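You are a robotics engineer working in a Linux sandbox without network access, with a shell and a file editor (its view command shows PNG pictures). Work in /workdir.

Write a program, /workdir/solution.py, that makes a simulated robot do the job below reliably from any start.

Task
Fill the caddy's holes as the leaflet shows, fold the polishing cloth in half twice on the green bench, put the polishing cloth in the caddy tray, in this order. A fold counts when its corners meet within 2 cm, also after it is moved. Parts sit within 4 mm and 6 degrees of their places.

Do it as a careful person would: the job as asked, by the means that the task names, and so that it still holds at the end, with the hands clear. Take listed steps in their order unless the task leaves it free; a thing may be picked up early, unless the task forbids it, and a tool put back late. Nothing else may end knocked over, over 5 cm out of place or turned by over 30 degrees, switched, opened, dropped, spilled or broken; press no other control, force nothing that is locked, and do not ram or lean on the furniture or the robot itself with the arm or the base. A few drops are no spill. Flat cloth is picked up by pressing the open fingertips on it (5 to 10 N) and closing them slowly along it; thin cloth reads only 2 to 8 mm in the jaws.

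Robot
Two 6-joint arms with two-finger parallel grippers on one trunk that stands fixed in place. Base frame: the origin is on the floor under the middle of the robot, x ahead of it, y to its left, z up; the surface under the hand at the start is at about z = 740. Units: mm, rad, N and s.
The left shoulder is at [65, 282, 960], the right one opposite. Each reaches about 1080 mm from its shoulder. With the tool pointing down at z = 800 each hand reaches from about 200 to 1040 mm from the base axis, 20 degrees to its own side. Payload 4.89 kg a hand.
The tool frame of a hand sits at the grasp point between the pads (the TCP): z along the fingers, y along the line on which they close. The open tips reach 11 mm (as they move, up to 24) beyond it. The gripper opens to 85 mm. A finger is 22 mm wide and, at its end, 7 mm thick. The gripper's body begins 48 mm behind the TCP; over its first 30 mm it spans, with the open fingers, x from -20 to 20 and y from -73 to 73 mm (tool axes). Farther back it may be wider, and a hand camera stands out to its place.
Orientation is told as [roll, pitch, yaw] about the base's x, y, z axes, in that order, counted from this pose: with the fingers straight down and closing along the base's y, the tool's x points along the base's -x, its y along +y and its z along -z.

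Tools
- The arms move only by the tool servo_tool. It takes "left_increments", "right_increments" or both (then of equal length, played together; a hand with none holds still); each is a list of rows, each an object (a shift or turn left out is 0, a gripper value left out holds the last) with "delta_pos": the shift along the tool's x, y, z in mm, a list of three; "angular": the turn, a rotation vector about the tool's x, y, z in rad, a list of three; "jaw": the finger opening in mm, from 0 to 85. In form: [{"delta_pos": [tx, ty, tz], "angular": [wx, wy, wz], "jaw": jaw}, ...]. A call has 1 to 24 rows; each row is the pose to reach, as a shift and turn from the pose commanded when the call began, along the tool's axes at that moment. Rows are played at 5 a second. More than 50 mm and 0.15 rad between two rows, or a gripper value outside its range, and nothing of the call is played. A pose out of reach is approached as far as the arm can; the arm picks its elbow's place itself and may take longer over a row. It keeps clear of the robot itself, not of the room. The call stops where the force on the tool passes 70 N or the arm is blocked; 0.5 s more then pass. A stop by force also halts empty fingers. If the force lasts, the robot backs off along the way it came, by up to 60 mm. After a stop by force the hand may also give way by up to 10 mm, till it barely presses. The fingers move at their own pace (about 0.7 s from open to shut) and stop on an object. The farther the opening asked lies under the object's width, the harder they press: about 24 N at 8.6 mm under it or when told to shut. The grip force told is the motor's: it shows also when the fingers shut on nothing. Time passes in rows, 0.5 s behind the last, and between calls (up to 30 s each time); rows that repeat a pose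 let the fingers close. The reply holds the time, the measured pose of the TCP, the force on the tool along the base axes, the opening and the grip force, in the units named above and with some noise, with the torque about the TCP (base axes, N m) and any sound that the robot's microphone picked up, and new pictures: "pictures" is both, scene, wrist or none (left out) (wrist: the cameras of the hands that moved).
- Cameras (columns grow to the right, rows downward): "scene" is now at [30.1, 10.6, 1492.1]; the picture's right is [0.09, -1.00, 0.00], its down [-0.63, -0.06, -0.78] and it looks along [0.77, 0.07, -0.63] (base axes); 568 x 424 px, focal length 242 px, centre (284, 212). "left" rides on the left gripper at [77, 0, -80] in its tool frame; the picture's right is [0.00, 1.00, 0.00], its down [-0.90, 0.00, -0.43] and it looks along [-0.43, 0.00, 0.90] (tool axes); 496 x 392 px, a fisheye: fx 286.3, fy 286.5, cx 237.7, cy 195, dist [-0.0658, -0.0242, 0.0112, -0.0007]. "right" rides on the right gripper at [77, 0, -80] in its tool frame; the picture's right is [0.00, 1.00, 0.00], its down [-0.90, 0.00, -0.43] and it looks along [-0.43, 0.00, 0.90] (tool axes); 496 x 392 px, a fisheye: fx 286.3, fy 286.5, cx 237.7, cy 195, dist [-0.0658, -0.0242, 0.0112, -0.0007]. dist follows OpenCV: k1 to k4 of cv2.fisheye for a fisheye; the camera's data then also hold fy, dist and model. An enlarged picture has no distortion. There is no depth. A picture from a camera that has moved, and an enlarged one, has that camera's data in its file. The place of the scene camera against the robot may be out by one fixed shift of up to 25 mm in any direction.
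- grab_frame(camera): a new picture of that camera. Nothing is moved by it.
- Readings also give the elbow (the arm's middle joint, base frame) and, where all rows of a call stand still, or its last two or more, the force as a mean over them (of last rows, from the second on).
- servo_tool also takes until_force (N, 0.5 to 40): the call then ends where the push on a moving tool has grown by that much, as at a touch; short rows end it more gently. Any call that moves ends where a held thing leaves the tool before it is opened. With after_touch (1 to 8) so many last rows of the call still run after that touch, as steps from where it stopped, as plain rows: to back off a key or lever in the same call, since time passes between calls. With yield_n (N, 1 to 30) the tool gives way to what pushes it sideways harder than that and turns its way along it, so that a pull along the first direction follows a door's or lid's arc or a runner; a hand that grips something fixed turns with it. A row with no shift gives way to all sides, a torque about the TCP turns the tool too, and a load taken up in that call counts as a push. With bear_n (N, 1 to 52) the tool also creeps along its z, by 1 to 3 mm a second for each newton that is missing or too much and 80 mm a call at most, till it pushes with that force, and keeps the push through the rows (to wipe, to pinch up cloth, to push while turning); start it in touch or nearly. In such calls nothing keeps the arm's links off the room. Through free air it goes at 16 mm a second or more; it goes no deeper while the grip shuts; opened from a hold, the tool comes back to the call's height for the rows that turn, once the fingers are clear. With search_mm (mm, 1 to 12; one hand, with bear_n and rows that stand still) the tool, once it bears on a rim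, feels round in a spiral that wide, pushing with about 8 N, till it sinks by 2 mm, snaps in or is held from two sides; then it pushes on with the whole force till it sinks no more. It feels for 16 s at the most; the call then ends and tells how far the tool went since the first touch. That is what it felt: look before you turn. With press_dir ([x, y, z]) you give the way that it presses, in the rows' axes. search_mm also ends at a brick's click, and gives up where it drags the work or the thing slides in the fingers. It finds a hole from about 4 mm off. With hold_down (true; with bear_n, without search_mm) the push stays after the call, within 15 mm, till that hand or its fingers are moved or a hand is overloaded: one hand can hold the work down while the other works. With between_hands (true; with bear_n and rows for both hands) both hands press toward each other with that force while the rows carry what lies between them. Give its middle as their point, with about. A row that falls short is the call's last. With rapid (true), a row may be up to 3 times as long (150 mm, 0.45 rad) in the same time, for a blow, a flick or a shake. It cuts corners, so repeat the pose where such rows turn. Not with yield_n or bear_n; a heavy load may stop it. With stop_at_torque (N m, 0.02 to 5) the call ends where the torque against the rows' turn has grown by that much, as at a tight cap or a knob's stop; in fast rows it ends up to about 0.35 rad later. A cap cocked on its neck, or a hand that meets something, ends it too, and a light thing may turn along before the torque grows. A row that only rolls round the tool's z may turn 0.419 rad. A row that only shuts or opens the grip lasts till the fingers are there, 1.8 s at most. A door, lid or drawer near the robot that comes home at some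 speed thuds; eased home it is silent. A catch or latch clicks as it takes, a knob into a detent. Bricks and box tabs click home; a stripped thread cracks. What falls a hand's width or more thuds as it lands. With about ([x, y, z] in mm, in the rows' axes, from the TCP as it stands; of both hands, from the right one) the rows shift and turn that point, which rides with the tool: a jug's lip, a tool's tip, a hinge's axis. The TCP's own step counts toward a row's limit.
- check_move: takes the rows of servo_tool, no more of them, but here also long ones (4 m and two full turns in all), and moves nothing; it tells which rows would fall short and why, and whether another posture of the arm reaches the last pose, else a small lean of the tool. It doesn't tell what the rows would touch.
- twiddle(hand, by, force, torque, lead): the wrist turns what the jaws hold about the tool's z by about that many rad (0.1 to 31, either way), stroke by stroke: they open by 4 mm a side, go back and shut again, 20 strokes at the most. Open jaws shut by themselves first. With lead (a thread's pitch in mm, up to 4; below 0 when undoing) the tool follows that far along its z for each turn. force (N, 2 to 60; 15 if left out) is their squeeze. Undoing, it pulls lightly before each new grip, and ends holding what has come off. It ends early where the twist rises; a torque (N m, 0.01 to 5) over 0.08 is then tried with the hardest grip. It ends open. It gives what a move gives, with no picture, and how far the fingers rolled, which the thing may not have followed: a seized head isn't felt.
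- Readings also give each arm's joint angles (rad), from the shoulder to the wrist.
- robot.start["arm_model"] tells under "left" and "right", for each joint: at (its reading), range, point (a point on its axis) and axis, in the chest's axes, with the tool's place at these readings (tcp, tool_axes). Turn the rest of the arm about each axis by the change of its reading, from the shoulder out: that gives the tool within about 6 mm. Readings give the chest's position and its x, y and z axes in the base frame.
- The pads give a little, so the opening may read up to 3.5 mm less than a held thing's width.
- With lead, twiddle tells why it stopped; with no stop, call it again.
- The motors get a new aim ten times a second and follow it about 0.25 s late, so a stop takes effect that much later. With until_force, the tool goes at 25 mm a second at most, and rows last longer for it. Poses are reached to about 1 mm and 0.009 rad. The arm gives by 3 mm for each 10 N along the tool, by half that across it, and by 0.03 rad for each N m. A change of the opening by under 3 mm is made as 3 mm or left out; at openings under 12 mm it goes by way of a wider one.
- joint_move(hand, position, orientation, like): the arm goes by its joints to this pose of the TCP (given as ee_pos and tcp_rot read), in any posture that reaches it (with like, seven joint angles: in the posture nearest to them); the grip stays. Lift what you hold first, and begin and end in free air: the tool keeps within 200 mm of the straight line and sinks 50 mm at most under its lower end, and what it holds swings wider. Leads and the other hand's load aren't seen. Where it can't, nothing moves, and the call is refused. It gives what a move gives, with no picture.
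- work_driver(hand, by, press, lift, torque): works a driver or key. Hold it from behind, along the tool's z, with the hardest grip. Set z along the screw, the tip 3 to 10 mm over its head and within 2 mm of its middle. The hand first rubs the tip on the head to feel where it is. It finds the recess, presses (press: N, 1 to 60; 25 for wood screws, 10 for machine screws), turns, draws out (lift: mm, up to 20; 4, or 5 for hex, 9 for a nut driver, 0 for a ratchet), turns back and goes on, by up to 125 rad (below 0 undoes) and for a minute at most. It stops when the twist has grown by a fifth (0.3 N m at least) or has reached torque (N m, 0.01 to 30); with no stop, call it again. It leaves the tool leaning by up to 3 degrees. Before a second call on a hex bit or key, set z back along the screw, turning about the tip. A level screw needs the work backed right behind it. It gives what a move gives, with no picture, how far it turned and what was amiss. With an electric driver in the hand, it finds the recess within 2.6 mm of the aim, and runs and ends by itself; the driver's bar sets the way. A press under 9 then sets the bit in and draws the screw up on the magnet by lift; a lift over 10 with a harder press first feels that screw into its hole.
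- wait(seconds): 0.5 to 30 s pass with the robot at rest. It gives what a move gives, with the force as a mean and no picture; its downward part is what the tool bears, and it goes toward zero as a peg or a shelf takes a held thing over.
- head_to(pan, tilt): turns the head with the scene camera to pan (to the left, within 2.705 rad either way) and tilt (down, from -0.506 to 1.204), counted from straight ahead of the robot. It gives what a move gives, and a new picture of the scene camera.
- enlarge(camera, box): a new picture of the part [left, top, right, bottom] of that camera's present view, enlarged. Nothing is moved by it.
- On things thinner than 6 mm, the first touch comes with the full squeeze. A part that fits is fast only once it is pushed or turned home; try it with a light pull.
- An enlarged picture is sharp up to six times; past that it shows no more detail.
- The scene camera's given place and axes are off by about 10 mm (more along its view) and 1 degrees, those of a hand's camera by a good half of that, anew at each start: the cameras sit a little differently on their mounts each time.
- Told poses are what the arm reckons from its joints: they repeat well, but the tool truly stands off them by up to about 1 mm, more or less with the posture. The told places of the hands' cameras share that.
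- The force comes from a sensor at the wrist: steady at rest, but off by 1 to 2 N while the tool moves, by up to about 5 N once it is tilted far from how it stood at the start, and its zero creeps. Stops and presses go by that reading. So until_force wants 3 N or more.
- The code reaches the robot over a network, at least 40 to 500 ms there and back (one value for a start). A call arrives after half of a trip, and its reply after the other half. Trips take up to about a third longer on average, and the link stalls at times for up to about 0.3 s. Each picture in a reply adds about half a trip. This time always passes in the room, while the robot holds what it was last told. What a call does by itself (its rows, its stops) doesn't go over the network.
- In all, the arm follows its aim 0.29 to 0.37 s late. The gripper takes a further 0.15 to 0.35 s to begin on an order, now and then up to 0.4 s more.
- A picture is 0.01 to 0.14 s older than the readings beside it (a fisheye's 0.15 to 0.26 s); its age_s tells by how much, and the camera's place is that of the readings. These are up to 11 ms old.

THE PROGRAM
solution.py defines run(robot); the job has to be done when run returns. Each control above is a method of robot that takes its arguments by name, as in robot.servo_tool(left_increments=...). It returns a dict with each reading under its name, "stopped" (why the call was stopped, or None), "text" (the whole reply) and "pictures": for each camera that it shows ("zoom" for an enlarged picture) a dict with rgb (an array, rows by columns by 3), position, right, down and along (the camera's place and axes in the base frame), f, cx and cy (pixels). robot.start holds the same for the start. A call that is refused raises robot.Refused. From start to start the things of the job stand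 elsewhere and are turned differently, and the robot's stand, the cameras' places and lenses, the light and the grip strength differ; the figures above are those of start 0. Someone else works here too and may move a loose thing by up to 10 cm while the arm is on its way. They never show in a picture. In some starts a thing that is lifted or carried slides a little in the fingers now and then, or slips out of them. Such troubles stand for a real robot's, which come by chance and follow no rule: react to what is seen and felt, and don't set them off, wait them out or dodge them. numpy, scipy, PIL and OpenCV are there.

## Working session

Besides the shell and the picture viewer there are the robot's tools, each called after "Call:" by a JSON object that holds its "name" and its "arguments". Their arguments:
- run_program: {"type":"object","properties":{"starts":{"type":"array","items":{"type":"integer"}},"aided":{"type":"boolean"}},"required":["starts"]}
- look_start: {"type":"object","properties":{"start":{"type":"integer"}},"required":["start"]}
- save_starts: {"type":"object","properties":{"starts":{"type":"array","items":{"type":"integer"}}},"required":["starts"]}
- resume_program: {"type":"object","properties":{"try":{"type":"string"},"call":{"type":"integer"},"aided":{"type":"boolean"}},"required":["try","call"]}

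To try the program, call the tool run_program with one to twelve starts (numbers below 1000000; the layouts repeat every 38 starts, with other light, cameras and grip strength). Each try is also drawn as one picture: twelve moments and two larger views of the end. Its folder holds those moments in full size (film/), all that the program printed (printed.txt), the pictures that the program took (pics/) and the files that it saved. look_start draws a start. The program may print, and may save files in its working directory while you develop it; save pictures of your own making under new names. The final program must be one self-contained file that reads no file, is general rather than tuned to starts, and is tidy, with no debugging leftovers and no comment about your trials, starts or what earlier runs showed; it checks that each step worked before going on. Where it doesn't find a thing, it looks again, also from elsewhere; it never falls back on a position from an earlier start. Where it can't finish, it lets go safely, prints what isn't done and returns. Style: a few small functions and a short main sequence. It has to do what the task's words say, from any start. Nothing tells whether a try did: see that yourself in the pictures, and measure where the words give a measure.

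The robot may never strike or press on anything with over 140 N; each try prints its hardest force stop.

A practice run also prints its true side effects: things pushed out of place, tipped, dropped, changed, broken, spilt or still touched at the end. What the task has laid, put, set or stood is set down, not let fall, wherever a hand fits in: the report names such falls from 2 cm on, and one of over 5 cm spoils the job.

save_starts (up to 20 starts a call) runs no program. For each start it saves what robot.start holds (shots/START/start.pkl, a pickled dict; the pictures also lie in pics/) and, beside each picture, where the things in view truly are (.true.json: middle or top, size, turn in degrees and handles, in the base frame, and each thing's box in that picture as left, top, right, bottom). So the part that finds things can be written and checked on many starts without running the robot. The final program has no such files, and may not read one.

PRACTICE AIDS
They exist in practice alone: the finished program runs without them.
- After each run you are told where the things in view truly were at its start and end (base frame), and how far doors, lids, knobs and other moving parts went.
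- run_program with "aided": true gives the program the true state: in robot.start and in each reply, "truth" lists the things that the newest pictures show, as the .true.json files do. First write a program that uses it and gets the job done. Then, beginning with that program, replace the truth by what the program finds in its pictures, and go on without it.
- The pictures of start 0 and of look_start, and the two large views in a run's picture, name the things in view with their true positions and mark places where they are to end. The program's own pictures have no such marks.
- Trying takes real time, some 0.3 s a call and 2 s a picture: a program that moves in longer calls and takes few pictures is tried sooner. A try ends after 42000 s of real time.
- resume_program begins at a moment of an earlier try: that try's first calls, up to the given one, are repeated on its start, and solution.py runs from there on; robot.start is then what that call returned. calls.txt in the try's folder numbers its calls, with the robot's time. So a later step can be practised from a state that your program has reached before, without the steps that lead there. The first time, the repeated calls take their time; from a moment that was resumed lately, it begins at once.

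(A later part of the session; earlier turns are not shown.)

```bash
cd /workdir && cat src/e_rig.py src/d_calib.py src/y_main.py src/z_dev.py
```

```text
# ---------------------------------------------------------------- the arms

def arm_plane(hand, pose):
    """The heading of the plane in which the arm lies, how far the arm is stretched (at most 817)
    and the way from the wrist to the joint before it."""
    wrist = pose.at((0, 0, -242)) - (60, 420 * SIDE[hand], 960)
    azimuth = heading(wrist) + SIDE[hand] * np.arcsin(134 / max(norm(wrist[:2]), 134))
    lateral = turn(azimuth)[:, 1]
    link = -100 * unit(np.cross(pose.R[:, 2], lateral))
    return azimuth, norm(wrist + link + 134 * SIDE[hand] * lateral), link


def angles(hand, pose):
    """Roll, pitch and yaw of a hand; the yaw is the one that the wrist gets to without winding up."""
    roll, pitch, yaw = Rotation.from_matrix(pose.R @ tool(UP).R.T).as_euler("xyz")
    azimuth = arm_plane(hand, pose)[0]
    return np.array([roll, pitch, azimuth + wrap(yaw - azimuth)])


def orientation(roll_pitch_yaw):
    return Rotation.from_euler("xyz", roll_pitch_yaw).as_matrix() @ tool(UP).R


def twist(hand, pose):
    """How far the wrist is turned from its middle."""
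    return abs(wrap(heading(-pose.R[:, 0]) - arm_plane(hand, pose)[0]))


def cramped(hand, pose):
    """Whether the wrist is so near to its shoulder that the arm would meet the trunk."""
    return norm(pose.at((0, 0, -242))[:2] - (60, 420 * SIDE[hand])) < 295


def reaches(hand, pose):
    return arm_plane(hand, pose)[1] < 803 and twist(hand, pose) < 2.7 and not cramped(hand, pose)


def leaned(hand, pose):
    """The pose, leant about the fingertips as little as the arm's reach requires."""
    axis = turn(arm_plane(hand, pose)[0])[:, 1] * (1 if cramped(hand, pose) else -1)
    for lean in np.arange(0, 0.9, 0.03):
        leant = spun(pose, lean, axis, (0, 0, tips(0))).shifted(11 * np.sin(lean) * UP)
        if arm_plane(hand, leant)[1] < 803 and not cramped(hand, leant):
            break
    return leant


def tips(jaw):
    """How far the fingertips reach beyond the TCP."""
    return 24 - 13 * (jaw / 85) ** 3


def body(hand, pose, jaw):
    """A hand with its camera and wrist, taken as a few balls: (centres, radii)."""
    end = tips(jaw)
    balls = np.array([(0, 0, -242, 56), (0, 0, -242, 54), (0, 0, -170, 45), (0, 0, -115, 42), (0, 0, -72, 24),
                      (86, 0, -98, 34)]
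                     + [(x, side * y, z, r) for side in (-1, 1) for x, y, z, r in (
                         (-6, jaw / 2 + 4, end - 5, 5), (6, jaw / 2 + 4, end - 5, 5),
                         (0, jaw / 2 + 9, end - 25, 12), (0, jaw / 2 + 16, end - 50, 18), (0, 48, -66, 22))])
    centres = pose.at(balls[:, :3])
    centres[0] += arm_plane(hand, pose)[2]
    return centres, balls[:, 3]


def clearance(hand, pose, jaw, points):
    """The least gap between a hand and the points."""
    centres, radii = body(hand, pose, jaw)
    return (norm(centres[:, None] - points, axis=2).min(1) - radii).min()


def apart(poses, jaw):
    """The least gap between the two hands."""
    (a, radii), (b, _) = (body(hand, poses[hand], jaw) for hand in HANDS)
    return (norm(a[:, None] - b, axis=2) - radii - radii[:, None]).min()


def steps(routes, step):
    """The hands' poses at short, common steps along their routes."""
    stops = np.array([[np.r_[pose.p, angles(hand, pose)] for pose in route]
                      for hand, route in routes.items()]).swapaxes(0, 1)
    path = []
    for a, b in zip(stops, stops[1:]):
        count = max(norm((b - a)[:, :3], axis=1).max() / step, np.abs(b - a)[:, 3:].sum(1).max() / 0.14)
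        path += list(np.linspace(a, b, int(count) + 2)[1:])
    return [{hand: Pose(q[:3], orientation(q[3:])) for hand, q in zip(routes, stop)} for stop in path]


def row(base, pose, jaw):
    change = relative(base, pose)
    return {"delta_pos": change.p.tolist(), "angular": Rotation.from_matrix(change.R).as_rotvec().tolist(),
            **({} if jaw is None else {"jaw": float(jaw)})}


class Rig:
    """The robot, with its latest readings."""

    def __init__(self, robot):
        self.robot, self.now = robot, dict(robot.start)
        self.mounts = {hand: np.zeros(6) for hand in HANDS}
        self.grips = {}

    def call(self, control, **arguments):
        try:
            reply = getattr(self.robot, control)(**arguments)
        except self.robot.Refused as refusal:
            raise Trouble(f"the robot refused: {refusal}") from refusal
        self.now.update(reply)
        return reply

    def pose(self, hand):
        return Pose(np.array(self.now[hand + "_ee_pos"], float), orientation(self.now[hand + "_tcp_rot"]))

    def poses(self):
        return {hand: self.pose(hand) for hand in HANDS}

    def width(self, hand):
        return self.now[hand + "_grip_width"]

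    def holds(self, hand):
        return self.now[hand + "_gripper_force"] > 1 and self.width(hand) > 0.3

    def rows(self, rows, **options):
        return self.call("servo_tool", **{hand + "_increments": rows[hand] for hand in rows}, **options)

    def jaws(self, hands, openings, **options):
        self.rows({hand: [{"jaw": float(w)} for w in openings] for hand in hands}, **options)

    def move(self, routes, step=45, jaw=None, **options):
        """Takes the hands in step through their lists of poses. Tells whether a touch ended the move."""
        loaded = [hand for hand in routes if jaw is None and self.holds(hand)]
        bases = self.poses()
        path = steps({hand: [bases[hand], *route] for hand, route in routes.items()}, step)
        while path:
            leg = path[:24]
            rows = {hand: [row(bases[hand], stop[hand], jaw) for stop in leg] for hand in routes}
            stopped = self.rows(rows, **options)["stopped"]
            if not stopped:
                bases, path = leg[-1], path[24:]
            elif "left the tool" in stopped and all(map(self.holds, loaded)):  # loose cloth has slid off a finger
                bases = self.poses()
                done = np.argmin([sum(norm(stop[hand].p - bases[hand].p) for hand in routes) for stop in leg])
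                path = path[max(done, 1):]
            elif "until_force" in options:
                return True
            else:
                raise Trouble(stopped)
        return False

    def rise(self, hands, by, step=30):
        self.move({hand: [self.pose(hand).shifted(by * UP)] for hand in hands}, step)

    def views(self, hands):
        """Pictures from these hands' cameras, taken once they are at rest."""
        pictures = self.rows({hand: [{}] for hand in hands}, pictures="wrist")["pictures"]
        return [View(pictures[hand], self.mounts[hand]) for hand in hands]

    def view(self, hand):
        return self.views([hand])[0]


def parked(hand):
    return tool((540, 520 * SIDE[hand], 1120))


def approach(rig, poses, jaw=85):
    """Brings open hands down to these poses from above; a hand that has none gets out of the way."""
    routes = {hand: [parked(hand)] * 2 for hand in HANDS}
    for hand, pose in poses.items():
        here = rig.pose(hand).p
        above = pose.shifted(0.25 * (here - pose.p))
        routes[hand] = [Pose(xyz(above.p, max(above.p[2], BENCH + 190)), pose.R), pose]
    rig.move(routes, jaw=jaw)


# ---------------------------------------------------------------- the hand cameras' mounts

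def landmarks(view):
    """Small marks on and near the bench: their places, lines of sight and descriptors."""
    centre, cells, cell = view.cast(view.eye + 600 * view.axes[2] - 350 * UP, BENCH), 410, 0.8
    clear = np.zeros(view.rgb.shape[:2], np.uint8)  # of the lens's rim and of the fingers
    clear[8:235, 40:-50] = clear[235:360, 175:325] = 1
    gray = cv2.cvtColor(view.plan(centre, cells, cell), cv2.COLOR_RGB2GRAY)
    sift = cv2.SIFT_create(nfeatures=1500, contrastThreshold=0.008, enable_precise_upscale=True)
    found = {k.pt: k.size for k in sift.detect(gray, view.plan(centre, cells, cell, clear))}
    marks, looks = sift.compute(gray, [cv2.KeyPoint(*at, size, 0) for at, size in found.items() if size < 14])
    places = np.array([centre + xyz((np.array(k.pt[::-1]) - cells) * cell) for k in marks])
    return places, unit((places - view.eye) @ view.axes.T), looks


def same_marks(a, b):
    """The lines of sight of those landmarks that two pictures share."""
    unlike = (a[2] ** 2).sum(1)[:, None] + (b[2] ** 2).sum(1) - 2 * a[2] @ b[2].T
    unlike[norm(a[0][:, None] - b[0], axis=2) > 40] = 1e9
    partner = unlike.argmin(1)
    first, second = np.partition(unlike, 1, axis=1)[:, :2].T
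    sure = (first < 0.55 * second) & (first < 250 ** 2)
    sure &= unlike.argmin(0)[partner] == np.arange(len(partner))
    return zip(a[1][sure], b[1][partner[sure]])


def fit_mounts(shots):
    """The mounts that make the shots (hand, picture) agree, and how many marks then do."""
    marks = [landmarks(View(picture)) for _, picture in shots]
    pairs = [(i, j, *rays) for i, j in itertools.combinations(range(len(shots)), 2)
             for rays in same_marks(marks[i], marks[j])]
    i, j, rays_i, rays_j = map(np.array, zip(*pairs))

    def gaps(mounts):
        """How far the two sights of each mark pass each other, and their parallax at the bench."""
        views = [View(picture, mounts.reshape(2, 6)[HANDS.index(hand)]) for hand, picture in shots]
        eyes, axes = np.array([v.eye for v in views]), np.array([v.axes for v in views])
        a, b = np.einsum("ni,nij->nj", rays_i, axes[i]), np.einsum("ni,nij->nj", rays_j, axes[j])
        gap = (eyes[i] + a * (BENCH - eyes[i, 2:]) / a[:, 2:]
               - eyes[j] - b * (BENCH - eyes[j, 2:]) / b[:, 2:])
        across = unit(np.cross(a, eyes[j] - eyes[i]) * (1, 1, 0))
        return (gap * across).sum(1), np.cross(gap, across)[:, 2]

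    usual, mounts = np.tile([5, 5, 5, 0.01, 0.01, 0.01], 2), np.zeros(12)
    for scale, flat in ((4, 0), (1.5, 0), (0.6, 1)):
        def misfit(m):
            return np.r_[(np.array(gaps(m)).T * (1, flat)).ravel(), 0.3 * m / usual]
        mounts = least_squares(misfit, mounts, loss="cauchy", f_scale=scale, x_scale=usual).x
    return dict(zip(HANDS, mounts.reshape(2, 6))), int((np.abs(gaps(mounts)[0]) < 1).sum())


def calibrate(rig):
    """Finds how the hand cameras really sit, from views of the bench out of several poses."""
    for aside in (0, 50):
        shots = []
        for x, y, z, yaw, pitch in ((720, 230, 1130, 0, 0), (740, 260, 960, 1.4, 0), (780, 230, 940, 0, 0.35),
                                    (740, 200, 960, -1.4, 0), (640, 230, 930, 0, -0.35)):
            rig.move({hand: [tool((x - aside, side * (y + aside), z), side * yaw, pitch)]
                      for hand, side in SIDE.items()}, jaw=85)
            shots += [(hand, view.picture) for hand, view in zip(HANDS, rig.views(HANDS))]
        rig.mounts, agreeing = fit_mounts(shots)
        if agreeing > 300:
            return
    raise Trouble("the hand cameras' pictures do not agree")


def run(robot):
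    rig, known = Rig(robot), {}
    try:
        calibrate(rig)
        fill_caddy(rig, known)
        pack_cloth(rig, known)
    except Trouble as trouble:
        print(f"Not done: {trouble}")
    rig.move(aside(rig))
import time as _time, pickle as _pickle, builtins as _b, traceback as _tb
np.set_printoptions(precision=1,suppress=True,linewidth=200)
_log=open('log.txt','w')
def LOG(*a):
    _b.print(*[round(float(x),2) if isinstance(x,(float,np.floating)) else x for x in a],file=_log,flush=True)
def print(*a):
    LOG('PRINT',*a)
TRUTH={}
class _Spy:
    def __init__(s,robot):
        s._r=robot;s.start=robot.start;s.Refused=robot.Refused;s.n=0;s.t0=_time.time();s.last={}
        s.see(robot.start)
    def see(s,r):
        for t in r.get('truth') or []:
            TRUTH[t['name']]=t
            if 'centre' not in t: continue
            if 'own_corners' in t:
                d=(np.array(t['own_corners']).astype(int).tolist(),t['lies_open'],t['top_z'])
            else: d=(t['centre'],t.get('yaw'),t.get('tilt'))
            if s.last.get(t['name'])!=d: LOG('      TRUE',t['name'],*d)
            s.last[t['name']]=d
    def __getattr__(s,name):
        def f(**k):
            try: r=getattr(s._r,name)(**k)
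            except s.Refused as e:
                LOG('REFUSED',name,e);raise
            s.n+=1
            hs=[h for h in HANDS if h+'_increments' in k]
            o={a:b for a,b in k.items() if 'increments' not in a and a!='press_dir'}
            extra=[l for l in r['text'].split('\n') if not l.startswith(('left_','right_','chest','head','time_s','left joints','right joints','truth')) and 'has an f' not in l]
            LOG(f"  #{s.n} {name[:5]} t={r.get('time_s')}/{_time.time()-s.t0:.0f}",*[f"{h[0].upper()}{len(k[h+'_increments'])} {r[h+'_ee_pos']} {np.degrees(r[h+'_tcp_rot']).round().astype(int)} F{r[h+'_wrist_force']} w{r[h+'_grip_width']} g{r[h+'_gripper_force']:.0f}".replace(', ',' ') for h in hs],o or '',*[e.replace('the force on the tool changed by as much as was asked','touch').replace("; the commanded pose now lies on the row's line, as far along as the tool got",'')[:230] for e in extra])
            s.see(r)
            return r
        return f
_run=run
def run(robot):
    spy=_SC['spy']=_Spy(robot)
    try: _run(spy)
    except Exception: LOG('CRASH',_tb.format_exc());_b.print('CRASH',_tb.format_exc()[-70:])
    _b.print('real',round(_time.time()-spy.t0))
_fit_mounts=fit_mounts
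def fit_mounts(shots):
    r=_fit_mounts(shots);LOG('mounts',r);_pickle.dump(r[0],open('mounts.pkl','wb'));return r
_SC={}
def ZOOM(rig,P,half=250):
    if 'c' not in _SC: _SC['c']=View(rig.call('grab_frame',camera='scene')['pictures']['scene'])
    c=_SC['c'];P=np.array(P,float);u,v=c.pixels(P);r=half*c.picture['f']/((P-c.eye)@c.axes[2])
    im=rig.call('enlarge',camera='scene',box=[int(max(0,u-r*1.33)),int(max(0,v-r)),int(min(568,u+r*1.33)),int(min(424,v+r))])['pictures']['zoom']['rgb']
    cv2.imwrite(f'my_{rig.robot.n:04d}z.jpg',im[...,::-1])
_sheet_in=sheet_in
def sheet_in(view,centre,*a):
    _SC['v']=view,centre;return _sheet_in(view,centre,*a)
def _mark(view,c,N,cell,corners):
    im=view.plan(c,N,cell)[::-1,::-1,::-1].copy()
    px=lambda p:(int(N-(p[1]-c[1])/cell),int(N-(p[0]-c[0])/cell))
    for k in corners:
        cv2.line(im,px(k.p),px(k.p-20*cell*k.inward),(255,255,255),2);cv2.putText(im,f'{k.doubt:.0f}',px(k.p+cell*(-24*k.inward+(-6,10,0))),0,0.7,(255,255,255),2)
    t=TRUTH.get('polishing cloth')
    if t:
        for i,p in enumerate(t['own_corners']): cv2.circle(im,px(p),3,(0,0,255),-1);cv2.putText(im,str(i),px(np.array(p)+0.15*(c-p)),0,0.7,(0,0,200),2)
    return im
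def SHEET(rig,sheet):
    view,centre=_SC['v'];c=xyz((sheet.outline.min(0)+sheet.outline.max(0))/2,centre[2]);N=260
    im=_mark(view,c,N,1.0,[k for k in sheet.corners if k.doubt<95])
    cv2.putText(im,f'{sheet.cover:.2f}',(5,N*2-72),0,0.8,(255,255,255),2)
    cv2.imwrite(f'my_{rig.robot.n:04d}s.jpg',im[65:-65])
    LOG('SHEET',sheet.cover,*[f'({k.p[0]:.0f},{k.p[1]:.0f}) d{k.doubt:.0f}' for k in sheet.corners if k.doubt<95])
def CLOSE(point,near):
    view=_SC['v'][0]
    _SC['k']=_SC.get('k',0)+1
    cv2.imwrite(f'my_{_SC["spy"].n:04d}_{_SC["k"]:02d}c.jpg',_mark(view,xyz(point,742),160,0.4,near)[40:-40])
    t=TRUTH.get('polishing cloth')
    LOG('CLOSE',point[:2],*[f'({k.p[0]:.0f},{k.p[1]:.0f}) d{k.doubt:.0f} off{np.sort(norm((np.array(t["own_corners"])-k.p)[:,:2],axis=1))[:2].round() if t else 0}' for k in near])
def TIPS(rig,h):
    im=rig.call('enlarge',camera=h,box=[128,150,348,315])['pictures']['zoom']['rgb']
    cv2.imwrite(f'my_{rig.robot.n:04d}t.jpg',im[...,::-1])
def PEER(rig,site,frame,length):
    sheet,frame=see_folded(rig,site,'left',frame,length)
    cs={'left':frame} if length<1 else {'right':frame,'left':Pose(frame.at((0,frame.local(sheet.outline)[:,1].max(),0)),frame.R@turn(-np.pi/2))}
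    hover(rig,{h:[leaned(h,behind(corner_of(c),-55,z)) for z in (120,35)] for h,c in cs.items()},jaw=85)
    for (h,c),v in zip(cs.items(),rig.views(list(cs))):
        u,w=v.pixels(c.at((20,20,0)))
        pic=rig.call('enlarge',camera=h,box=[int(max(0,u-100)),int(max(0,w-75)),int(min(496,u+100)),int(min(392,w+75))])['pictures']['zoom']
        cv2.imwrite(f'my_{rig.robot.n:04d}p.jpg',pic['rgb'][...,::-1])
        _pickle.dump((pic,v.picture,rig.mounts[h],tuple(c),length,h,TRUTH.get('polishing cloth')),open(f'peer_{rig.robot.n:04d}.pkl','wb'))
def _traced(name):
    f=globals()[name]
    def g(*a,**k):
        LOG('ENTER',name,*[getattr(x,'__name__',x) for x in a if isinstance(x,str) or callable(x)])
        r=f(*a,**k);LOG('EXIT',name);return r
    globals()[name]=g
for _n in 'pinch_up lay_by_two lay_by_one first_fold second_fold stow slide_out clamp'.split(): _traced(_n)
```

```bash
cd /workdir && cat src/f_parts.py
```

```text
# ---------------------------------------------------------------- surveying the bench

MAP, MAP_CELLS, MAP_CELL = np.array([800.0, 0.0, BENCH]), 140, 5.0
MAP_POINTS = MAP + np.dstack([*np.mgrid[-MAP_CELLS:MAP_CELLS + 1, -MAP_CELLS:MAP_CELLS + 1],
                              np.zeros((2 * MAP_CELLS + 1,) * 2)]) * MAP_CELL
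LOOKOUTS = ((720, 220, 1200), (800, 150, 1060), (760, 430, 1100), (600, 160, 1080))
FOUND = 0.62  # the least fit of a thing that is really there

Scene = namedtuple("Scene", "places bare cloth")


def colours(plan, least=0.32):
    """Masks of the bare bench and of yellow. The bench's own colour is the reference for both."""
    red, green, blue = np.moveaxis(np.log(cv2.GaussianBlur(plan, None, 0.7) + np.float32(8)), 2, 0)
    lit = plan.max(2) > 45
    greenness, yellowness = green - red, green - blue
    bench = lit & (greenness > np.percentile(greenness[lit], 92) - 0.12)
    greenness, yellowness = (c - np.median(c[bench]) for c in (greenness, yellowness))
    return lit & (greenness > -0.17) & (np.abs(yellowness) < 0.2), lit & (yellowness > least) & (greenness < -0.2)


def tidy(mask, size):
    """The mask without gaps and specks under this size."""
    kernel = np.ones((size, size), np.uint8)
    closed = cv2.morphologyEx(mask.astype(np.uint8), cv2.MORPH_CLOSE, kernel)
    return cv2.morphologyEx(closed, cv2.MORPH_OPEN, kernel)


def hole(part, caddy):
    return Pose(caddy.at((part.hole, RACK, FLOOR)), caddy.R)


def fallen_stances(part):
    """The ways in which a part may lie on its side, with its middle over the origin."""
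    size = np.vstack([points for points, _ in part.shape]).max(0)
    stances = [Pose(np.array([-size[2] / 2, 0, size[0]]), turn(np.pi / 2, (0, 1, 0))),
               Pose(np.array([0, size[2] / 2, size[1]]), turn(np.pi / 2, (1, 0, 0)))]
    return stances if part.period else stances[:1]


def find(views, thing, last):
    """A thing's pose on the bench, or None. It is first sought where it was last seen."""
    def attempts():
        if last is not None:
            yield best_fit(refine(view, thing, last, (3, 1.5)) for view in views)
        yield best_fit(search(view, thing, view.eye + (150, 0, 0), 260) for view in views)
        if thing is not CADDY:
            yield best_fit(search(view, thing, view.eye + (150, 0, 0), 260, fallen_stances(thing))
                           for view in views)
    return next((pose for fit, pose in attempts() if fit > FOUND), None)


def locate(views, part, caddy, last):
    """A part's pose in its hole or on the bench, or None. If it was felt to go in, a poorer sight will do."""
    place = hole(part, caddy)
    showing = [(np.maximum(points, (-np.inf, -np.inf, RIM - FLOOR)), colour) for points, colour in part.shape]
    fit, pose = best_fit(match(view, showing, place, 12, 1.5, ground) for view in views for ground in (WOOD, GREEN))
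    fit *= norm(pose.p - place.p) < 7
    if fit > 0.45 and last is not None and norm(last.p - place.p) < 15:
        return place
    pose = find(views, part, last)
    return place if fit > 0.58 and (pose is None or norm(pose.p - place.p) < 15) else pose


def survey(rig, known, wanted):
    """Looks over the bench, from further places if need be, till the caddy and the wanted parts are found."""
    places, masks = {}, []
    for x, y, z in LOOKOUTS:
        rig.move({hand: [tool((x, side * y, z))] for hand, side in SIDE.items()}, jaw=85)
        views = rig.views(HANDS)
        masks += [colours(view.plan(MAP, MAP_CELLS, MAP_CELL)) for view in views]
        if not (caddy := places.get(CADDY.name) or find(views, CADDY, known.get(CADDY.name))):
            continue
        places[CADDY.name] = caddy
        for part in PARTS:
            if pose := places.get(part.name) or locate(views, part, caddy, known.get(part.name)):
                places[part.name] = pose
        if all(part.name in places for part in wanted):
            known.update(places)
            bare, yellow = np.any(masks, 0)
            return Scene(places, tidy(bare, 3), tidy(yellow & ~bare, 3))
    raise Trouble("not found: " + ", ".join(t.name for t in (CADDY, *wanted) if t.name not in places))


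def is_seated(scene, part):
    return norm(scene.places[part.name].p - hole(part, scene.places[CADDY.name]).p) < 1


# ---------------------------------------------------------------- planning a part's move

Grasp = namedtuple("Grasp", "pose width cost")  # the pose is the hand's, in the part's frame
Plan = namedtuple("Plan", "cost hand grasp source target")


def skin(thing):
    """Points all over a thing."""
    if thing is CADDY:
        return np.array([(x, y, RIM) for x in range(-110, 111, 10) for y in range(-150, 151, 10)
                         if abs(x) > 100 or not -145 < y < 65])
    rims = [np.split(points, 2) if np.ptp(points[:, 2]) else (points, np.roll(points, 1, 0))
            for points, _ in thing.shape]
    return np.vstack([np.linspace(a, b, 4)[:, ::len(a) // 12 or 1].reshape(-1, 3) for a, b in rims])


def obstacles(scene, but=None):
    """Points on the cloth, the caddy and the parts."""
    heap = MAP_POINTS[::3, ::3][scene.cloth[::3, ::3] > 0] + 30 * UP
    if but is not None:
        heap = heap[norm(heap - scene.places[but.name].p, axis=1) > 60]
    return np.vstack([heap] + [scene.places[thing.name].at(skin(thing)) for thing in (CADDY, *PARTS)
                               if thing is not but and thing.name in scene.places])


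def grasps(part, pose):
    """Ways to hold a part: leaning helps the reach, and lets a fallen part be stood up."""
    sides = [(0, part.width)] + ([(np.pi / 2, 36)] if part.period else [])
    leans = (0, -4, 4, -10, 10, -20, 20, -30, 30, -40, 40) if upright(pose) else (-45, 45, -60, 60, -35, 35)
    for (yaw, width), lean in itertools.product(sides, leans):
        for back in (0,) if upright(pose) else (0, 8, 17):
            hand = tool((0, 0, part.grip * (1 if upright(pose) else 0.75)), yaw, np.radians(lean))
            yield Grasp(Pose(hand.at((0, 0, -back)), hand.R), width, abs(lean) / 4 + back / 2)


def best_stance(hand, part, pose, grasp, jaw, points):
    """Of a part's like-looking poses, the one at which this grasp suits the arm best: (cost, pose)."""
    options = [(np.inf, pose)]
    for angle in np.arange(0, 2 * np.pi, part.period or (np.pi / 12 if upright(pose) else np.pi)):
        stance = Pose(pose.p, pose.R @ turn(angle))
        held = joined(stance, grasp.pose)
        if held.R[2, 2] < -0.45 and abs(held.R[2, 1]) < 0.1 and reaches(hand, held.shifted(70 * UP)):
            centres, radii = body(hand, held, jaw)
            gap = min(clearance(hand, held, jaw, points), 4 * (centres[:, 2] - radii - BENCH).min())
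            options.append((2 * twist(hand, held) ** 2 + max(14 - gap, 0) + 20 * max(1 - gap, 0), stance))
    return min(options, key=lambda option: option[0])


def relay_spot(scene, part):
    """A bare place that both hands reach, where a part can be stood and taken up afresh."""
    own = norm(MAP_POINTS - scene.places[part.name].p, axis=2) < 45
    room = cv2.distanceTransform(scene.bare | own, cv2.DIST_L2, 5) * MAP_CELL
    far = np.hypot(MAP_POINTS[..., 0] - 60, np.abs(MAP_POINTS[..., 1]) + 420)
    merit = np.minimum(room, 85) - 0.5 * np.maximum(far - 870, 0) - 0.02 * np.abs(far - 800)
    return MAP_POINTS[np.unravel_index(merit.argmax(), merit.shape)]


def plan_move(scene, part, target, into_hole):
    """The cheapest way for either hand to take the part to the target."""
    points, source, plans = obstacles(scene, part), scene.places[part.name], []
    for hand, grasp in itertools.product(HANDS, grasps(part, source)):
        if into_hole and (grasp.width != part.width or grasp.cost > 5):
            continue
        take, start = best_stance(hand, part, source, grasp, min(grasp.width + 24, 85), points)
        put, end = best_stance(hand, part, target, grasp, grasp.width + 10, points) if take < np.inf else (0, None)
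        plans.append(Plan(take + put + grasp.cost, hand, grasp, start, end))
    return min(plans, key=lambda plan: plan.cost, default=Plan(np.inf, *[None] * 4))


# ---------------------------------------------------------------- moving a part

def highest(hand, pose, z):
    """The pose raised towards z, as far as the arm reaches."""
    while pose.p[2] < z and reaches(hand, pose.shifted(5 * UP)):
        pose = pose.shifted(5 * UP)
    return pose


def sight(rig, hand, part, pose):
    """The part's pose from close by."""
    fit, pose = refine(rig.view(hand), part, pose, (3, 1))
    if fit < 0.45:
        raise Trouble(f"the {part.name} is not where it was")
    return pose


def pick(rig, part, plan):
    """Closes the hand on the part and gives the part's pose in the hand's frame."""
    hand, grasp = plan.hand, plan.grasp
    approach(rig, {hand: highest(hand, joined(plan.source, grasp.pose), BENCH + 155)})
    pose = sight(rig, hand, part, plan.source)
    rig.move({hand: [joined(pose, grasp.pose).shifted(65 * UP)]}, jaw=min(grasp.width + 24, 85))
    pose = sight(rig, hand, part, pose)
    held = joined(pose, grasp.pose)
    if rig.move({hand: [held.shifted(60 * UP), held]}, 10, until_force=6):
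        raise Trouble(f"the hand met something on its way down to the {part.name}")
    view = rig.view(hand)
    if view.eye[2] > pose.at(skin(part))[:, 2].max() + 25:
        fit, closer = refine(view, part, pose, (1.5, 0.6))
        LOG('closer',fit,closer.p-pose.p)
        pose = closer if fit > 0.45 else pose
        rig.move({hand: [joined(pose, grasp.pose)]})
    rig.jaws([hand], [grasp.width + 8, grasp.width + 3, grasp.width - 2, grasp.width - 12])
    if abs(rig.width(hand) + 1 - grasp.width) > 4:
        raise Trouble(f"the {part.name} is not in the jaws")
    inside = relative(rig.pose(hand), pose)
    squared = turn(-heading((inside.R @ grasp.pose.R)[:, 0])) if part.period else np.eye(3)
    return Pose(inside.p * (1, 0, 1), squared @ inside.R)  # the jaws centre it and square it up


def holding(target, inside):
    """The hand's pose that puts a held part at the target."""
    R = target.R @ inside.R.T
    return Pose(target.p - R @ inside.p, R)


def carry(rig, scene, part, plan, inside, goal):
    """Takes the held part over to the goal, no higher than what is in the way requires."""
    hand, points = plan.hand, obstacles(scene, part)
    start, end = rig.pose(hand), holding(goal, inside)
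    way = np.linspace(start.p, end.p, 30)
    near = norm(points[:, None, :2] - way[:, :2], axis=2).min(1)
    top = max(points[near < 60, 2].max(initial=BENCH), points[near < 115, 2].max(initial=BENCH) - 60)
    z = max(top + part.grip + 16, end.p[2])
    over = [highest(hand, pose, z) for pose in (start, end)]
    rig.move({hand: [over[0]]}, 20)
    rig.move({hand: [over[1], end]}, 35)
    if abs(rig.width(hand) + 1 - plan.grasp.width) > 4:
        raise Trouble(f"the {part.name} has slipped from the jaws")


def let_go(rig, hand, width):
    rig.jaws([hand], [width + 3, min(width + 12, 85)])
    rig.move({hand: [highest(hand, rig.pose(hand), BENCH + 165)]}, 25)


def lower(rig, hand, seat):
    """Lowers the held part gently towards its seat. Gives how far short of that it comes to rest."""
    rig.move({hand: [seat.shifted(z * UP) for z in (31, 30)]}, 10)
    rig.move({hand: [seat.shifted(29 * UP)]})
    rig.move({hand: [seat.shifted(-4 * UP)]}, 2, until_force=4)
    LOG('depth',rig.pose(hand).p-seat.p)
    return rig.pose(hand).p[2] - seat.p[2]


def insert(rig, scene, plan, inside):
    """Lines the held part up with its hole and feels it in. Tells whether it stands on the hole's floor."""
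    hand, caddy = plan.hand, scene.places[CADDY.name]
    fit, closer = refine(rig.view(hand), CADDY, caddy, (1.2, 0.7))
    LOG('caddy fit',fit,closer.p,np.degrees(heading(closer.R[:,0])))
    if fit < 0.2:
        return False
    for place in (closer, caddy, closer) if fit > 0.45 else (caddy, closer, caddy):
        seat = holding(joined(place, relative(caddy, plan.target)), inside)
        short = lower(rig, hand, seat)
        if short > 2:
            feeling = {"search_mm": 4} if short > 19 else {}
            rig.rows({hand: [{}] * 8}, bear_n=8, press_dir=(-UP @ seat.R).tolist(), **feeling)
            LOG('searched',rig.pose(hand).p-seat.p)
        if rig.pose(hand).p[2] < seat.p[2] + 8:  # it may have slid in the jaws
            return True
        rig.rise([hand], seat.p[2] + 36 - rig.pose(hand).p[2], 10)
    return False


def move_part(rig, scene, part):
    """Puts the part in its hole or, if no hand can do that in one go, on a place in between.
    Gives its new pose."""
    plan = plan_move(scene, part, hole(part, scene.places[CADDY.name]), True)
    direct = plan.cost < 60
    if not direct:
        spot = relay_spot(scene, part)
        plan = min((plan_move(scene, part, Pose(spot, turn(yaw)), False)
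                    for yaw in np.arange(0, part.period + 1e-6, np.pi / 4)), key=lambda plan: plan.cost)
    LOG('plan',part.name,direct,plan.cost,plan.hand,plan.grasp.cost,plan.source.p,plan.target and plan.target.p)
    if plan.cost == np.inf:
        raise Trouble(f"the {part.name} is out of reach")
    inside = pick(rig, part, plan)
    carry(rig, scene, part, plan, inside, plan.target.shifted((36 if direct else 14) * UP))
    if direct and not insert(rig, scene, plan, inside):
        direct, plan = False, plan._replace(target=plan.source)
        carry(rig, scene, part, plan, inside, plan.target.shifted(14 * UP))
    if not direct:
        rig.move({plan.hand: [holding(plan.target.shifted(-10 * UP), inside)]}, 2, until_force=4)
    let_go(rig, plan.hand, plan.grasp.width)
    return plan.target


def withdraw(rig):
    """Sets down whatever the hands hold and lifts them clear."""
    for hand in HANDS:
        if rig.holds(hand):
            here = rig.pose(hand)
            rig.move({hand: [Pose(xyz(here.p, BENCH + 20), here.R)]}, 4, until_force=4)
        let_go(rig, hand, min(rig.width(hand) + 3, 82))


def fill_caddy(rig, known):
    for _ in range(6 * len(PARTS)):
        scene = survey(rig, known, PARTS)
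        left = [part for part in PARTS if not is_seated(scene, part)]
        if not left:
            return scene
        try:
            known[left[0].name] = move_part(rig, scene, left[0])
        except Trouble as trouble:
            print(f"Trying again: {trouble}")
            withdraw(rig)
    raise Trouble(f"the {left[0].name} is not in its hole")
```

```bash
cd /workdir && sed -n 1,300p src/g_cloth.py
```

```text
# ---------------------------------------------------------------- seeing the cloth

CLOTH = 297.0  # its side
HEM = 20  # an edge is held this far from its corner
OVERHANG = 35.0  # of cloth that is to be taken by its faces
SNUG = 2  # the opening that holds a ruck without crushing it

# hems: where the left hand and the right would hold the corner's edges, with x into the cloth
Corner = namedtuple("Corner", "p inward doubt hems", defaults=(0, None))
Sheet = namedtuple("Sheet", "outline corners cover")  # cover: the share of the whole cloth's area
Site = namedtuple("Site", "front right points")  # the free part of the bench, and the caddy


def largest(mask):
    """The largest connected part of a mask."""
    count, labels, stats, _ = cv2.connectedComponentsWithStats(mask)
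    if count < 2:
        raise Trouble("there is nothing to be seen")
    return labels == 1 + stats[1:, cv2.CC_STAT_AREA].argmax()


def margins(points):
    """How far work on the cloth keeps from these points of the caddy and its parts."""
    return np.where(points[:, 2] > BENCH + 70, 110, 50)


def find_site(scene):
    """The bench's front edge, and how near to the caddy a hand may work."""
    top = largest(tidy(scene.bare | scene.cloth, 7))
    front = np.median([MAP_POINTS[column.argmax(), 0, 0] for column in top.T if column.sum() > 60])
    points = obstacles(scene._replace(cloth=0 * scene.cloth))
    return Site(front - 4, max((points[:, 1] + margins(points)).max(), -90), points)


def corner_at(outline, i, doubt):
    def around(*steps):
        return outline.take(np.add(i, steps), 0, mode="wrap")

    hems = {}
    for hand, side in SIDE.items():
        before, spot, after = around(side * HEM - 16, side * HEM, side * HEM + 16)
        hems[hand] = Pose(spot, turn(heading(after - before) + np.pi / 2))
    return Corner(outline[i], unit(np.cross(UP, (around(20, 35) - around(-20, -35)).sum(0))), doubt, hems)


def corners_of(outline):
    """The pointed places of an outline. The less one is like a flat corner of the cloth, the more doubt."""
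    def angle(span):
        a, b = (np.roll(outline, k, 0) - outline for k in (span, -span))
        return np.degrees(np.arctan2(np.cross(b, a)[:, 2], (a * b).sum(1))) % 360

    near, middle, far = angle(10), angle(25), angle(45)
    corners = []
    for i in np.argsort(near + middle):
        if middle[i] < 145 and all(norm(outline[i] - other.p) > 30 for other in corners):
            doubt = (max(near[i] - 104, 0) + max(middle[i] - 98, 0) + 0.5 * max(far[i] - 96, 0)
                     + 0.3 * max(85 - middle[i], 0))
            corners.append(corner_at(outline, i, doubt))
    return corners


def sheet_in(view, centre, site):
    """The cloth as this picture shows it over the bench around centre."""
    cells = 330
    over_bench = centre[0] + np.arange(-cells, cells + 1)[:, None] > site.front + 5
    yellow = colours(view.plan(centre, cells, 1.0), np.where(over_bench, 0.2, 0.4))[1]
    contours = cv2.findContours(tidy(yellow, 3), cv2.RETR_EXTERNAL, cv2.CHAIN_APPROX_NONE)[0]
    contour = max(contours, key=cv2.contourArea, default=None)
    if contour is None or cv2.contourArea(contour) < 2000:
        raise Trouble("the cloth is not to be seen")
    points = gaussian_filter1d(contour[:, 0, ::-1] - float(cells), 1.5, axis=0, mode="wrap")
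    arc = np.r_[0, np.cumsum(norm(np.diff(points, axis=0), axis=1))]
    outline = centre + np.stack([np.interp(np.arange(arc[-1]), arc, c) for c in (*points.T, 0 * arc)], 1)
    return Sheet(outline, corners_of(outline), cv2.contourArea(contour) / CLOTH ** 2)


def lookout(hand, target):
    """A pose from which the hand's camera sees all round the target, as squarely as the arm allows."""
    yaw = arm_plane(hand, tool(target))[0]
    for tilt in np.arange(0, 0.9, 0.05):
        pose = tool(target, yaw, 0.2 - tilt)
        pose = Pose(pose.at((26, 0, -430)), pose.R)
        if reaches(hand, pose):
            break
    return pose


def see_cloth(rig, site, hand, centre):
    """Looks down on the cloth, and again from elsewhere unless it lies around centre."""
    for _ in range(3):
        centre = xyz(centre, BENCH + 2)
        rig.move({**aside(rig), hand: [lookout(hand, centre)]})
        sheet = sheet_in(rig.view(hand), centre, site)
        SHEET(rig, sheet)
        before, centre = centre, (sheet.outline.min(0) + sheet.outline.max(0)) / 2
        if norm(centre - before) < 100:
            break
    return sheet


def corner_near(sheet, point, within):
    near = [corner for corner in sheet.corners if norm((corner.p - point)[:2]) < within]
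    CLOSE(point, near)
    if not near:
        raise Trouble("a corner of the cloth is not where it should be")
    return min(near, key=lambda corner: corner.doubt + norm(corner.p - point))


def corner_in(view, site, point, within):
    return corner_near(sheet_in(view, xyz(point, BENCH + 2), site), point, within)


def see_folded(rig, site, hand, frame, length):
    """Checks that the cloth lies as a neat oblong, half of its side along the frame's x and this share of it
    along y. Gives the sheet, and the frame at the oblong's corner."""
    sheet = see_cloth(rig, site, hand, frame.at((CLOTH / 4, length * CLOTH / 2, 0)))
    angle = np.radians(cv2.minAreaRect(sheet.outline[:, :2].astype(np.float32))[2])
    R = frame.R @ turn(wrap(4 * (angle - heading(frame.R[:, 0]))) / 4)
    sides = np.ptp(sheet.outline @ R, axis=0)[:2] / CLOTH
    LOG('OBLONG',*sides,sheet.cover,sheet.cover/sides.prod(),*(sides*CLOTH))
    if np.abs(sides - (0.5, length)).max() > 0.08 or sheet.cover < 0.88 * sides.prod():
        raise Trouble("the cloth does not lie neatly folded")
    return sheet, Pose(R @ (sheet.outline @ R).min(0), R)


def corner_of(frame):
    return Corner(frame.p, unit(frame.R @ (1, 1, 0)))


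# ---------------------------------------------------------------- taking hold of the cloth

# drift: how far the hand moves along its y for each mm by which the jaws close
Pinch = namedtuple("Pinch", "pose opening drift")
TIP = np.array([0, 0, tips(0)])


def holders(rig):
    return [hand for hand in HANDS if rig.holds(hand) and rig.width(hand) < 12]


def aside(rig):
    """Routes that take the empty hands out of the way."""
    return {hand: [parked(hand)] for hand in HANDS if hand not in holders(rig)}


def behind(corner, inset, height=3):
    """The pose of a hand over a corner's bisector, closing across it."""
    return tool(xyz(corner.p + inset * corner.inward, BENCH + height) + TIP, heading(corner.inward))


def tip_pinch(hand, corner, deeper=0):
    """Takes just the tip, and so a single corner even from a heap."""
    return Pinch(behind(corner, 4 + deeper), 44, 0)


def hem_pinch(hand, corner, deeper=0):
    """Rucks up the edge beside a corner against the inner finger, which stands still.
    Held so, the cloth hangs flat and can be turned over."""
    hem = corner.hems[hand]
    yaw = heading(hem.R[:, 0]) - SIDE[hand] * np.pi / 2
    return Pinch(tool(hem.at((21 + deeper, 0, 1)) + TIP, yaw), 30, SIDE[hand] / 2)


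def can_pinch(site, hand, pinch):
    return (reaches(hand, pinch.pose.shifted(20 * UP)) and pinch.pose.p[0] > site.front + 24
            and clearance(hand, pinch.pose, pinch.opening, site.points) > 4)


def hover(rig, routes, step=45, jaw=None):
    """Takes hands through two poses each, while any other empty hand gets out of the way."""
    rig.move({**{hand: route * 2 for hand, route in aside(rig).items()}, **routes}, step, jaw)


def close_look(rig, hand, corner):
    """A picture from right over a corner."""
    hover(rig, {hand: [leaned(hand, behind(corner, 45, height)) for height in (170, 85)]})
    return rig.view(hand)


def pinch_up(rig, site, hand, corner, style, depths=(0, 6, 12)):
    """Presses the open fingertips on a corner and closes them slowly; deeper, if that misses.
    Gives the corner as it showed from close by."""
    for deeper in depths:
        with contextlib.suppress(Trouble):  # a corner that stands up may not show as one from here
            corner = corner_in(close_look(rig, hand, corner), site, corner.p, 30)
        pose, opening, drift = style(hand, corner, deeper)
        rig.move({hand: [leaned(hand, pose.shifted(30 * UP))]}, 20, jaw=opening)
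        rig.move({hand: [pose]}, 5, until_force=6)
        for _ in range(5):
            width = rig.width(hand)
            closing = [{"jaw": float(jaw), "delta_pos": [0, drift * (width - jaw), 0]}
                       for jaw in [*np.arange(SNUG, width - 3, 4)[::-1], SNUG, SNUG, SNUG]]
            if not rig.rows({hand: [{}] * 4 + closing}, bear_n=7)["stopped"]:
                break
        rig.grips[hand] = relative(rig.pose(hand), corner.hems[hand])
        rig.rows({hand: [{"delta_pos": [0, 0, -5]}] * 2})
        if hand in holders(rig):
            return corner
        rig.jaws([hand], [30, 30])
    raise Trouble("the fingers have missed the cloth")


def slide_out(rig, site, frame, length, goal):
    """Presses open fingertips on the folded cloth, and turns and slides it till its frame is at the goal."""
    for _ in range(4):
        sheet, frame = see_folded(rig, site, "left", frame, length)
        angle = wrap(heading(goal.R[:, 0] @ frame.R) - 1) + 1
        if (np.abs([*(goal.p - frame.p)[:2], angle]) < (5, 20, 0.15)).all():
            return frame
        high, low, down = (leaned("left", tool(xyz(sheet.outline.mean(0), BENCH + z + tips(60)), -angle / 2))
                           for z in (90, 25, 0))
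        rig.move({"left": [high, low]}, 30, 60)
        rig.move({"left": [down]}, 3, until_force=4)
        rig.rows({"left": [{}] * 8}, bear_n=5)
        here = rig.pose("left")
        rig.move({"left": [spun(here, angle, UP, here.local(frame.p)).shifted(xyz(goal.p - frame.p))]}, 7, bear_n=5)
        rig.rise(["left"], 80)
        frame = goal
    raise Trouble("the cloth does not slide to the bench's edge")


def front_in(view, site, y):
    """The bench's front edge as a picture from close by shows it."""
    bare = tidy(colours(view.plan(np.array([site.front, y, BENCH]), 120, 1.0))[0], 5)[108:132]
    return site.front - 12 + np.median([column.argmax() for column in bare.T if column[-1]] or [12])


def scoop(hand, corner, front):
    """The openings and poses in which the lower finger runs along the bench's face, in under a corner."""
    brink = xyz(corner.p + (front - 2.5 - corner.p[0]) / corner.inward[0] * corner.inward, BENCH)
    beside = 65 * SIDE[hand]
    for tilt in np.arange(0.9, 0.55, -0.05):
        R = turn(-tilt, (0, 1, 0)) @ tool(UP, -SIDE[hand] * np.pi / 2).R
        way = [(jaw, Pose(brink + shift + R @ (0, SIDE[hand] * jaw / 2, -tips(jaw)), R))
               for jaw, *shift in ((70, -10, beside, 60), (70, -10, beside, -28), (70, -1, beside, -28),
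                                   (70, -1, 0, -28), (15, 0, 0, -3), (0, 0, 0, 3))]
        if not cramped(hand, way[0][1]):
            break
    return way


def clamp(rig, site, hand, corner):
    """Takes a stack of corners by its faces where it juts out over the bench's edge."""
    front = front_in(close_look(rig, hand, corner), site, corner.p[1])
    for k, (jaw, pose) in enumerate(scoop(hand, corner, front)):
        rig.move({hand: [pose]}, 8 if k > 1 else 25, jaw=jaw)
        if k in (2, 3): TIPS(rig, hand)
    rig.jaws([hand], [0] * 5)
    TIPS(rig, hand)
    if hand not in holders(rig):
        raise Trouble("the fingers have missed the cloth")
    rig.grips[hand] = relative(rig.pose(hand), Pose(corner.p, turn(heading(corner.inward))))


def release(rig, hands, opening=30):
    if hands:
        rig.jaws(hands, [opening] * 2)
        rig.move({hand: [leaned(hand, Pose(rig.pose(hand).at((0, 0, -50)) + z * UP, rig.pose(hand).R))
                         for z in (0, 100)] for hand in hands}, 20)


# ---------------------------------------------------------------- spreading the cloth

def span_of(poses):
    return norm(poses["left"].at(TIP) - poses["right"].at(TIP))


def abreast(centre, span, angle, yaws=None):
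    """Both hands' poses, with the fingertips span apart on a line square to the heading angle."""
    across = turn(angle)[:, 1] * span / 2
    yaws = angle + np.radians([-90, 90]) if yaws is None else yaws
    return {hand: leaned(hand, tool(centre + side * across + TIP, yaw)) for (hand, side), yaw in zip(SIDE.items(), yaws)}


def together(stops):
    return {hand: [stop[hand] for stop in stops] for hand in stops[0]}


def hoist_route(site, poses, span):
    """The way up to where the cloth hangs free, on which the hands keep their distance."""
    left, right = (poses[hand].at(TIP) for hand in HANDS)
    start = np.r_[(left + right) / 2 + 110 * UP, wrap(heading(left - right) - np.pi / 2),
                  [angles(hand, poses[hand])[2] for hand in HANDS]]
    end = np.r_[site.front + 25, site.right + 160, BENCH + CLOTH + 30, np.radians([0, -90, 90])]
    return [abreast(q[:3], span, q[3], q[4:]) for q in np.linspace(start, end, 5)]


def walk(rig, frame, span, way, step=30, **options):
    """Takes the fingertips abreast through the (x, z) of a frame."""
    stops = [abreast(frame.at((x, 0, z)), span, heading(frame.R[:, 0])) for x, z in way]
    return rig.move(together(stops), step, **options)


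def hang(rig, site, wanted=0):
    """Hangs the cloth from both hands, which part to the wanted span if it allows. Gives the span."""
    span = min(span_of(rig.poses()) - 6, 335)
    rig.move(together(hoist_route(site, rig.poses(), span)), 35)
    if span < wanted:
        middle = Pose(np.mean([pose.at(TIP) for pose in rig.poses().values()], 0), np.eye(3))
        taut = walk(rig, middle, wanted, [(0, 0)], 2, until_force=3)
```

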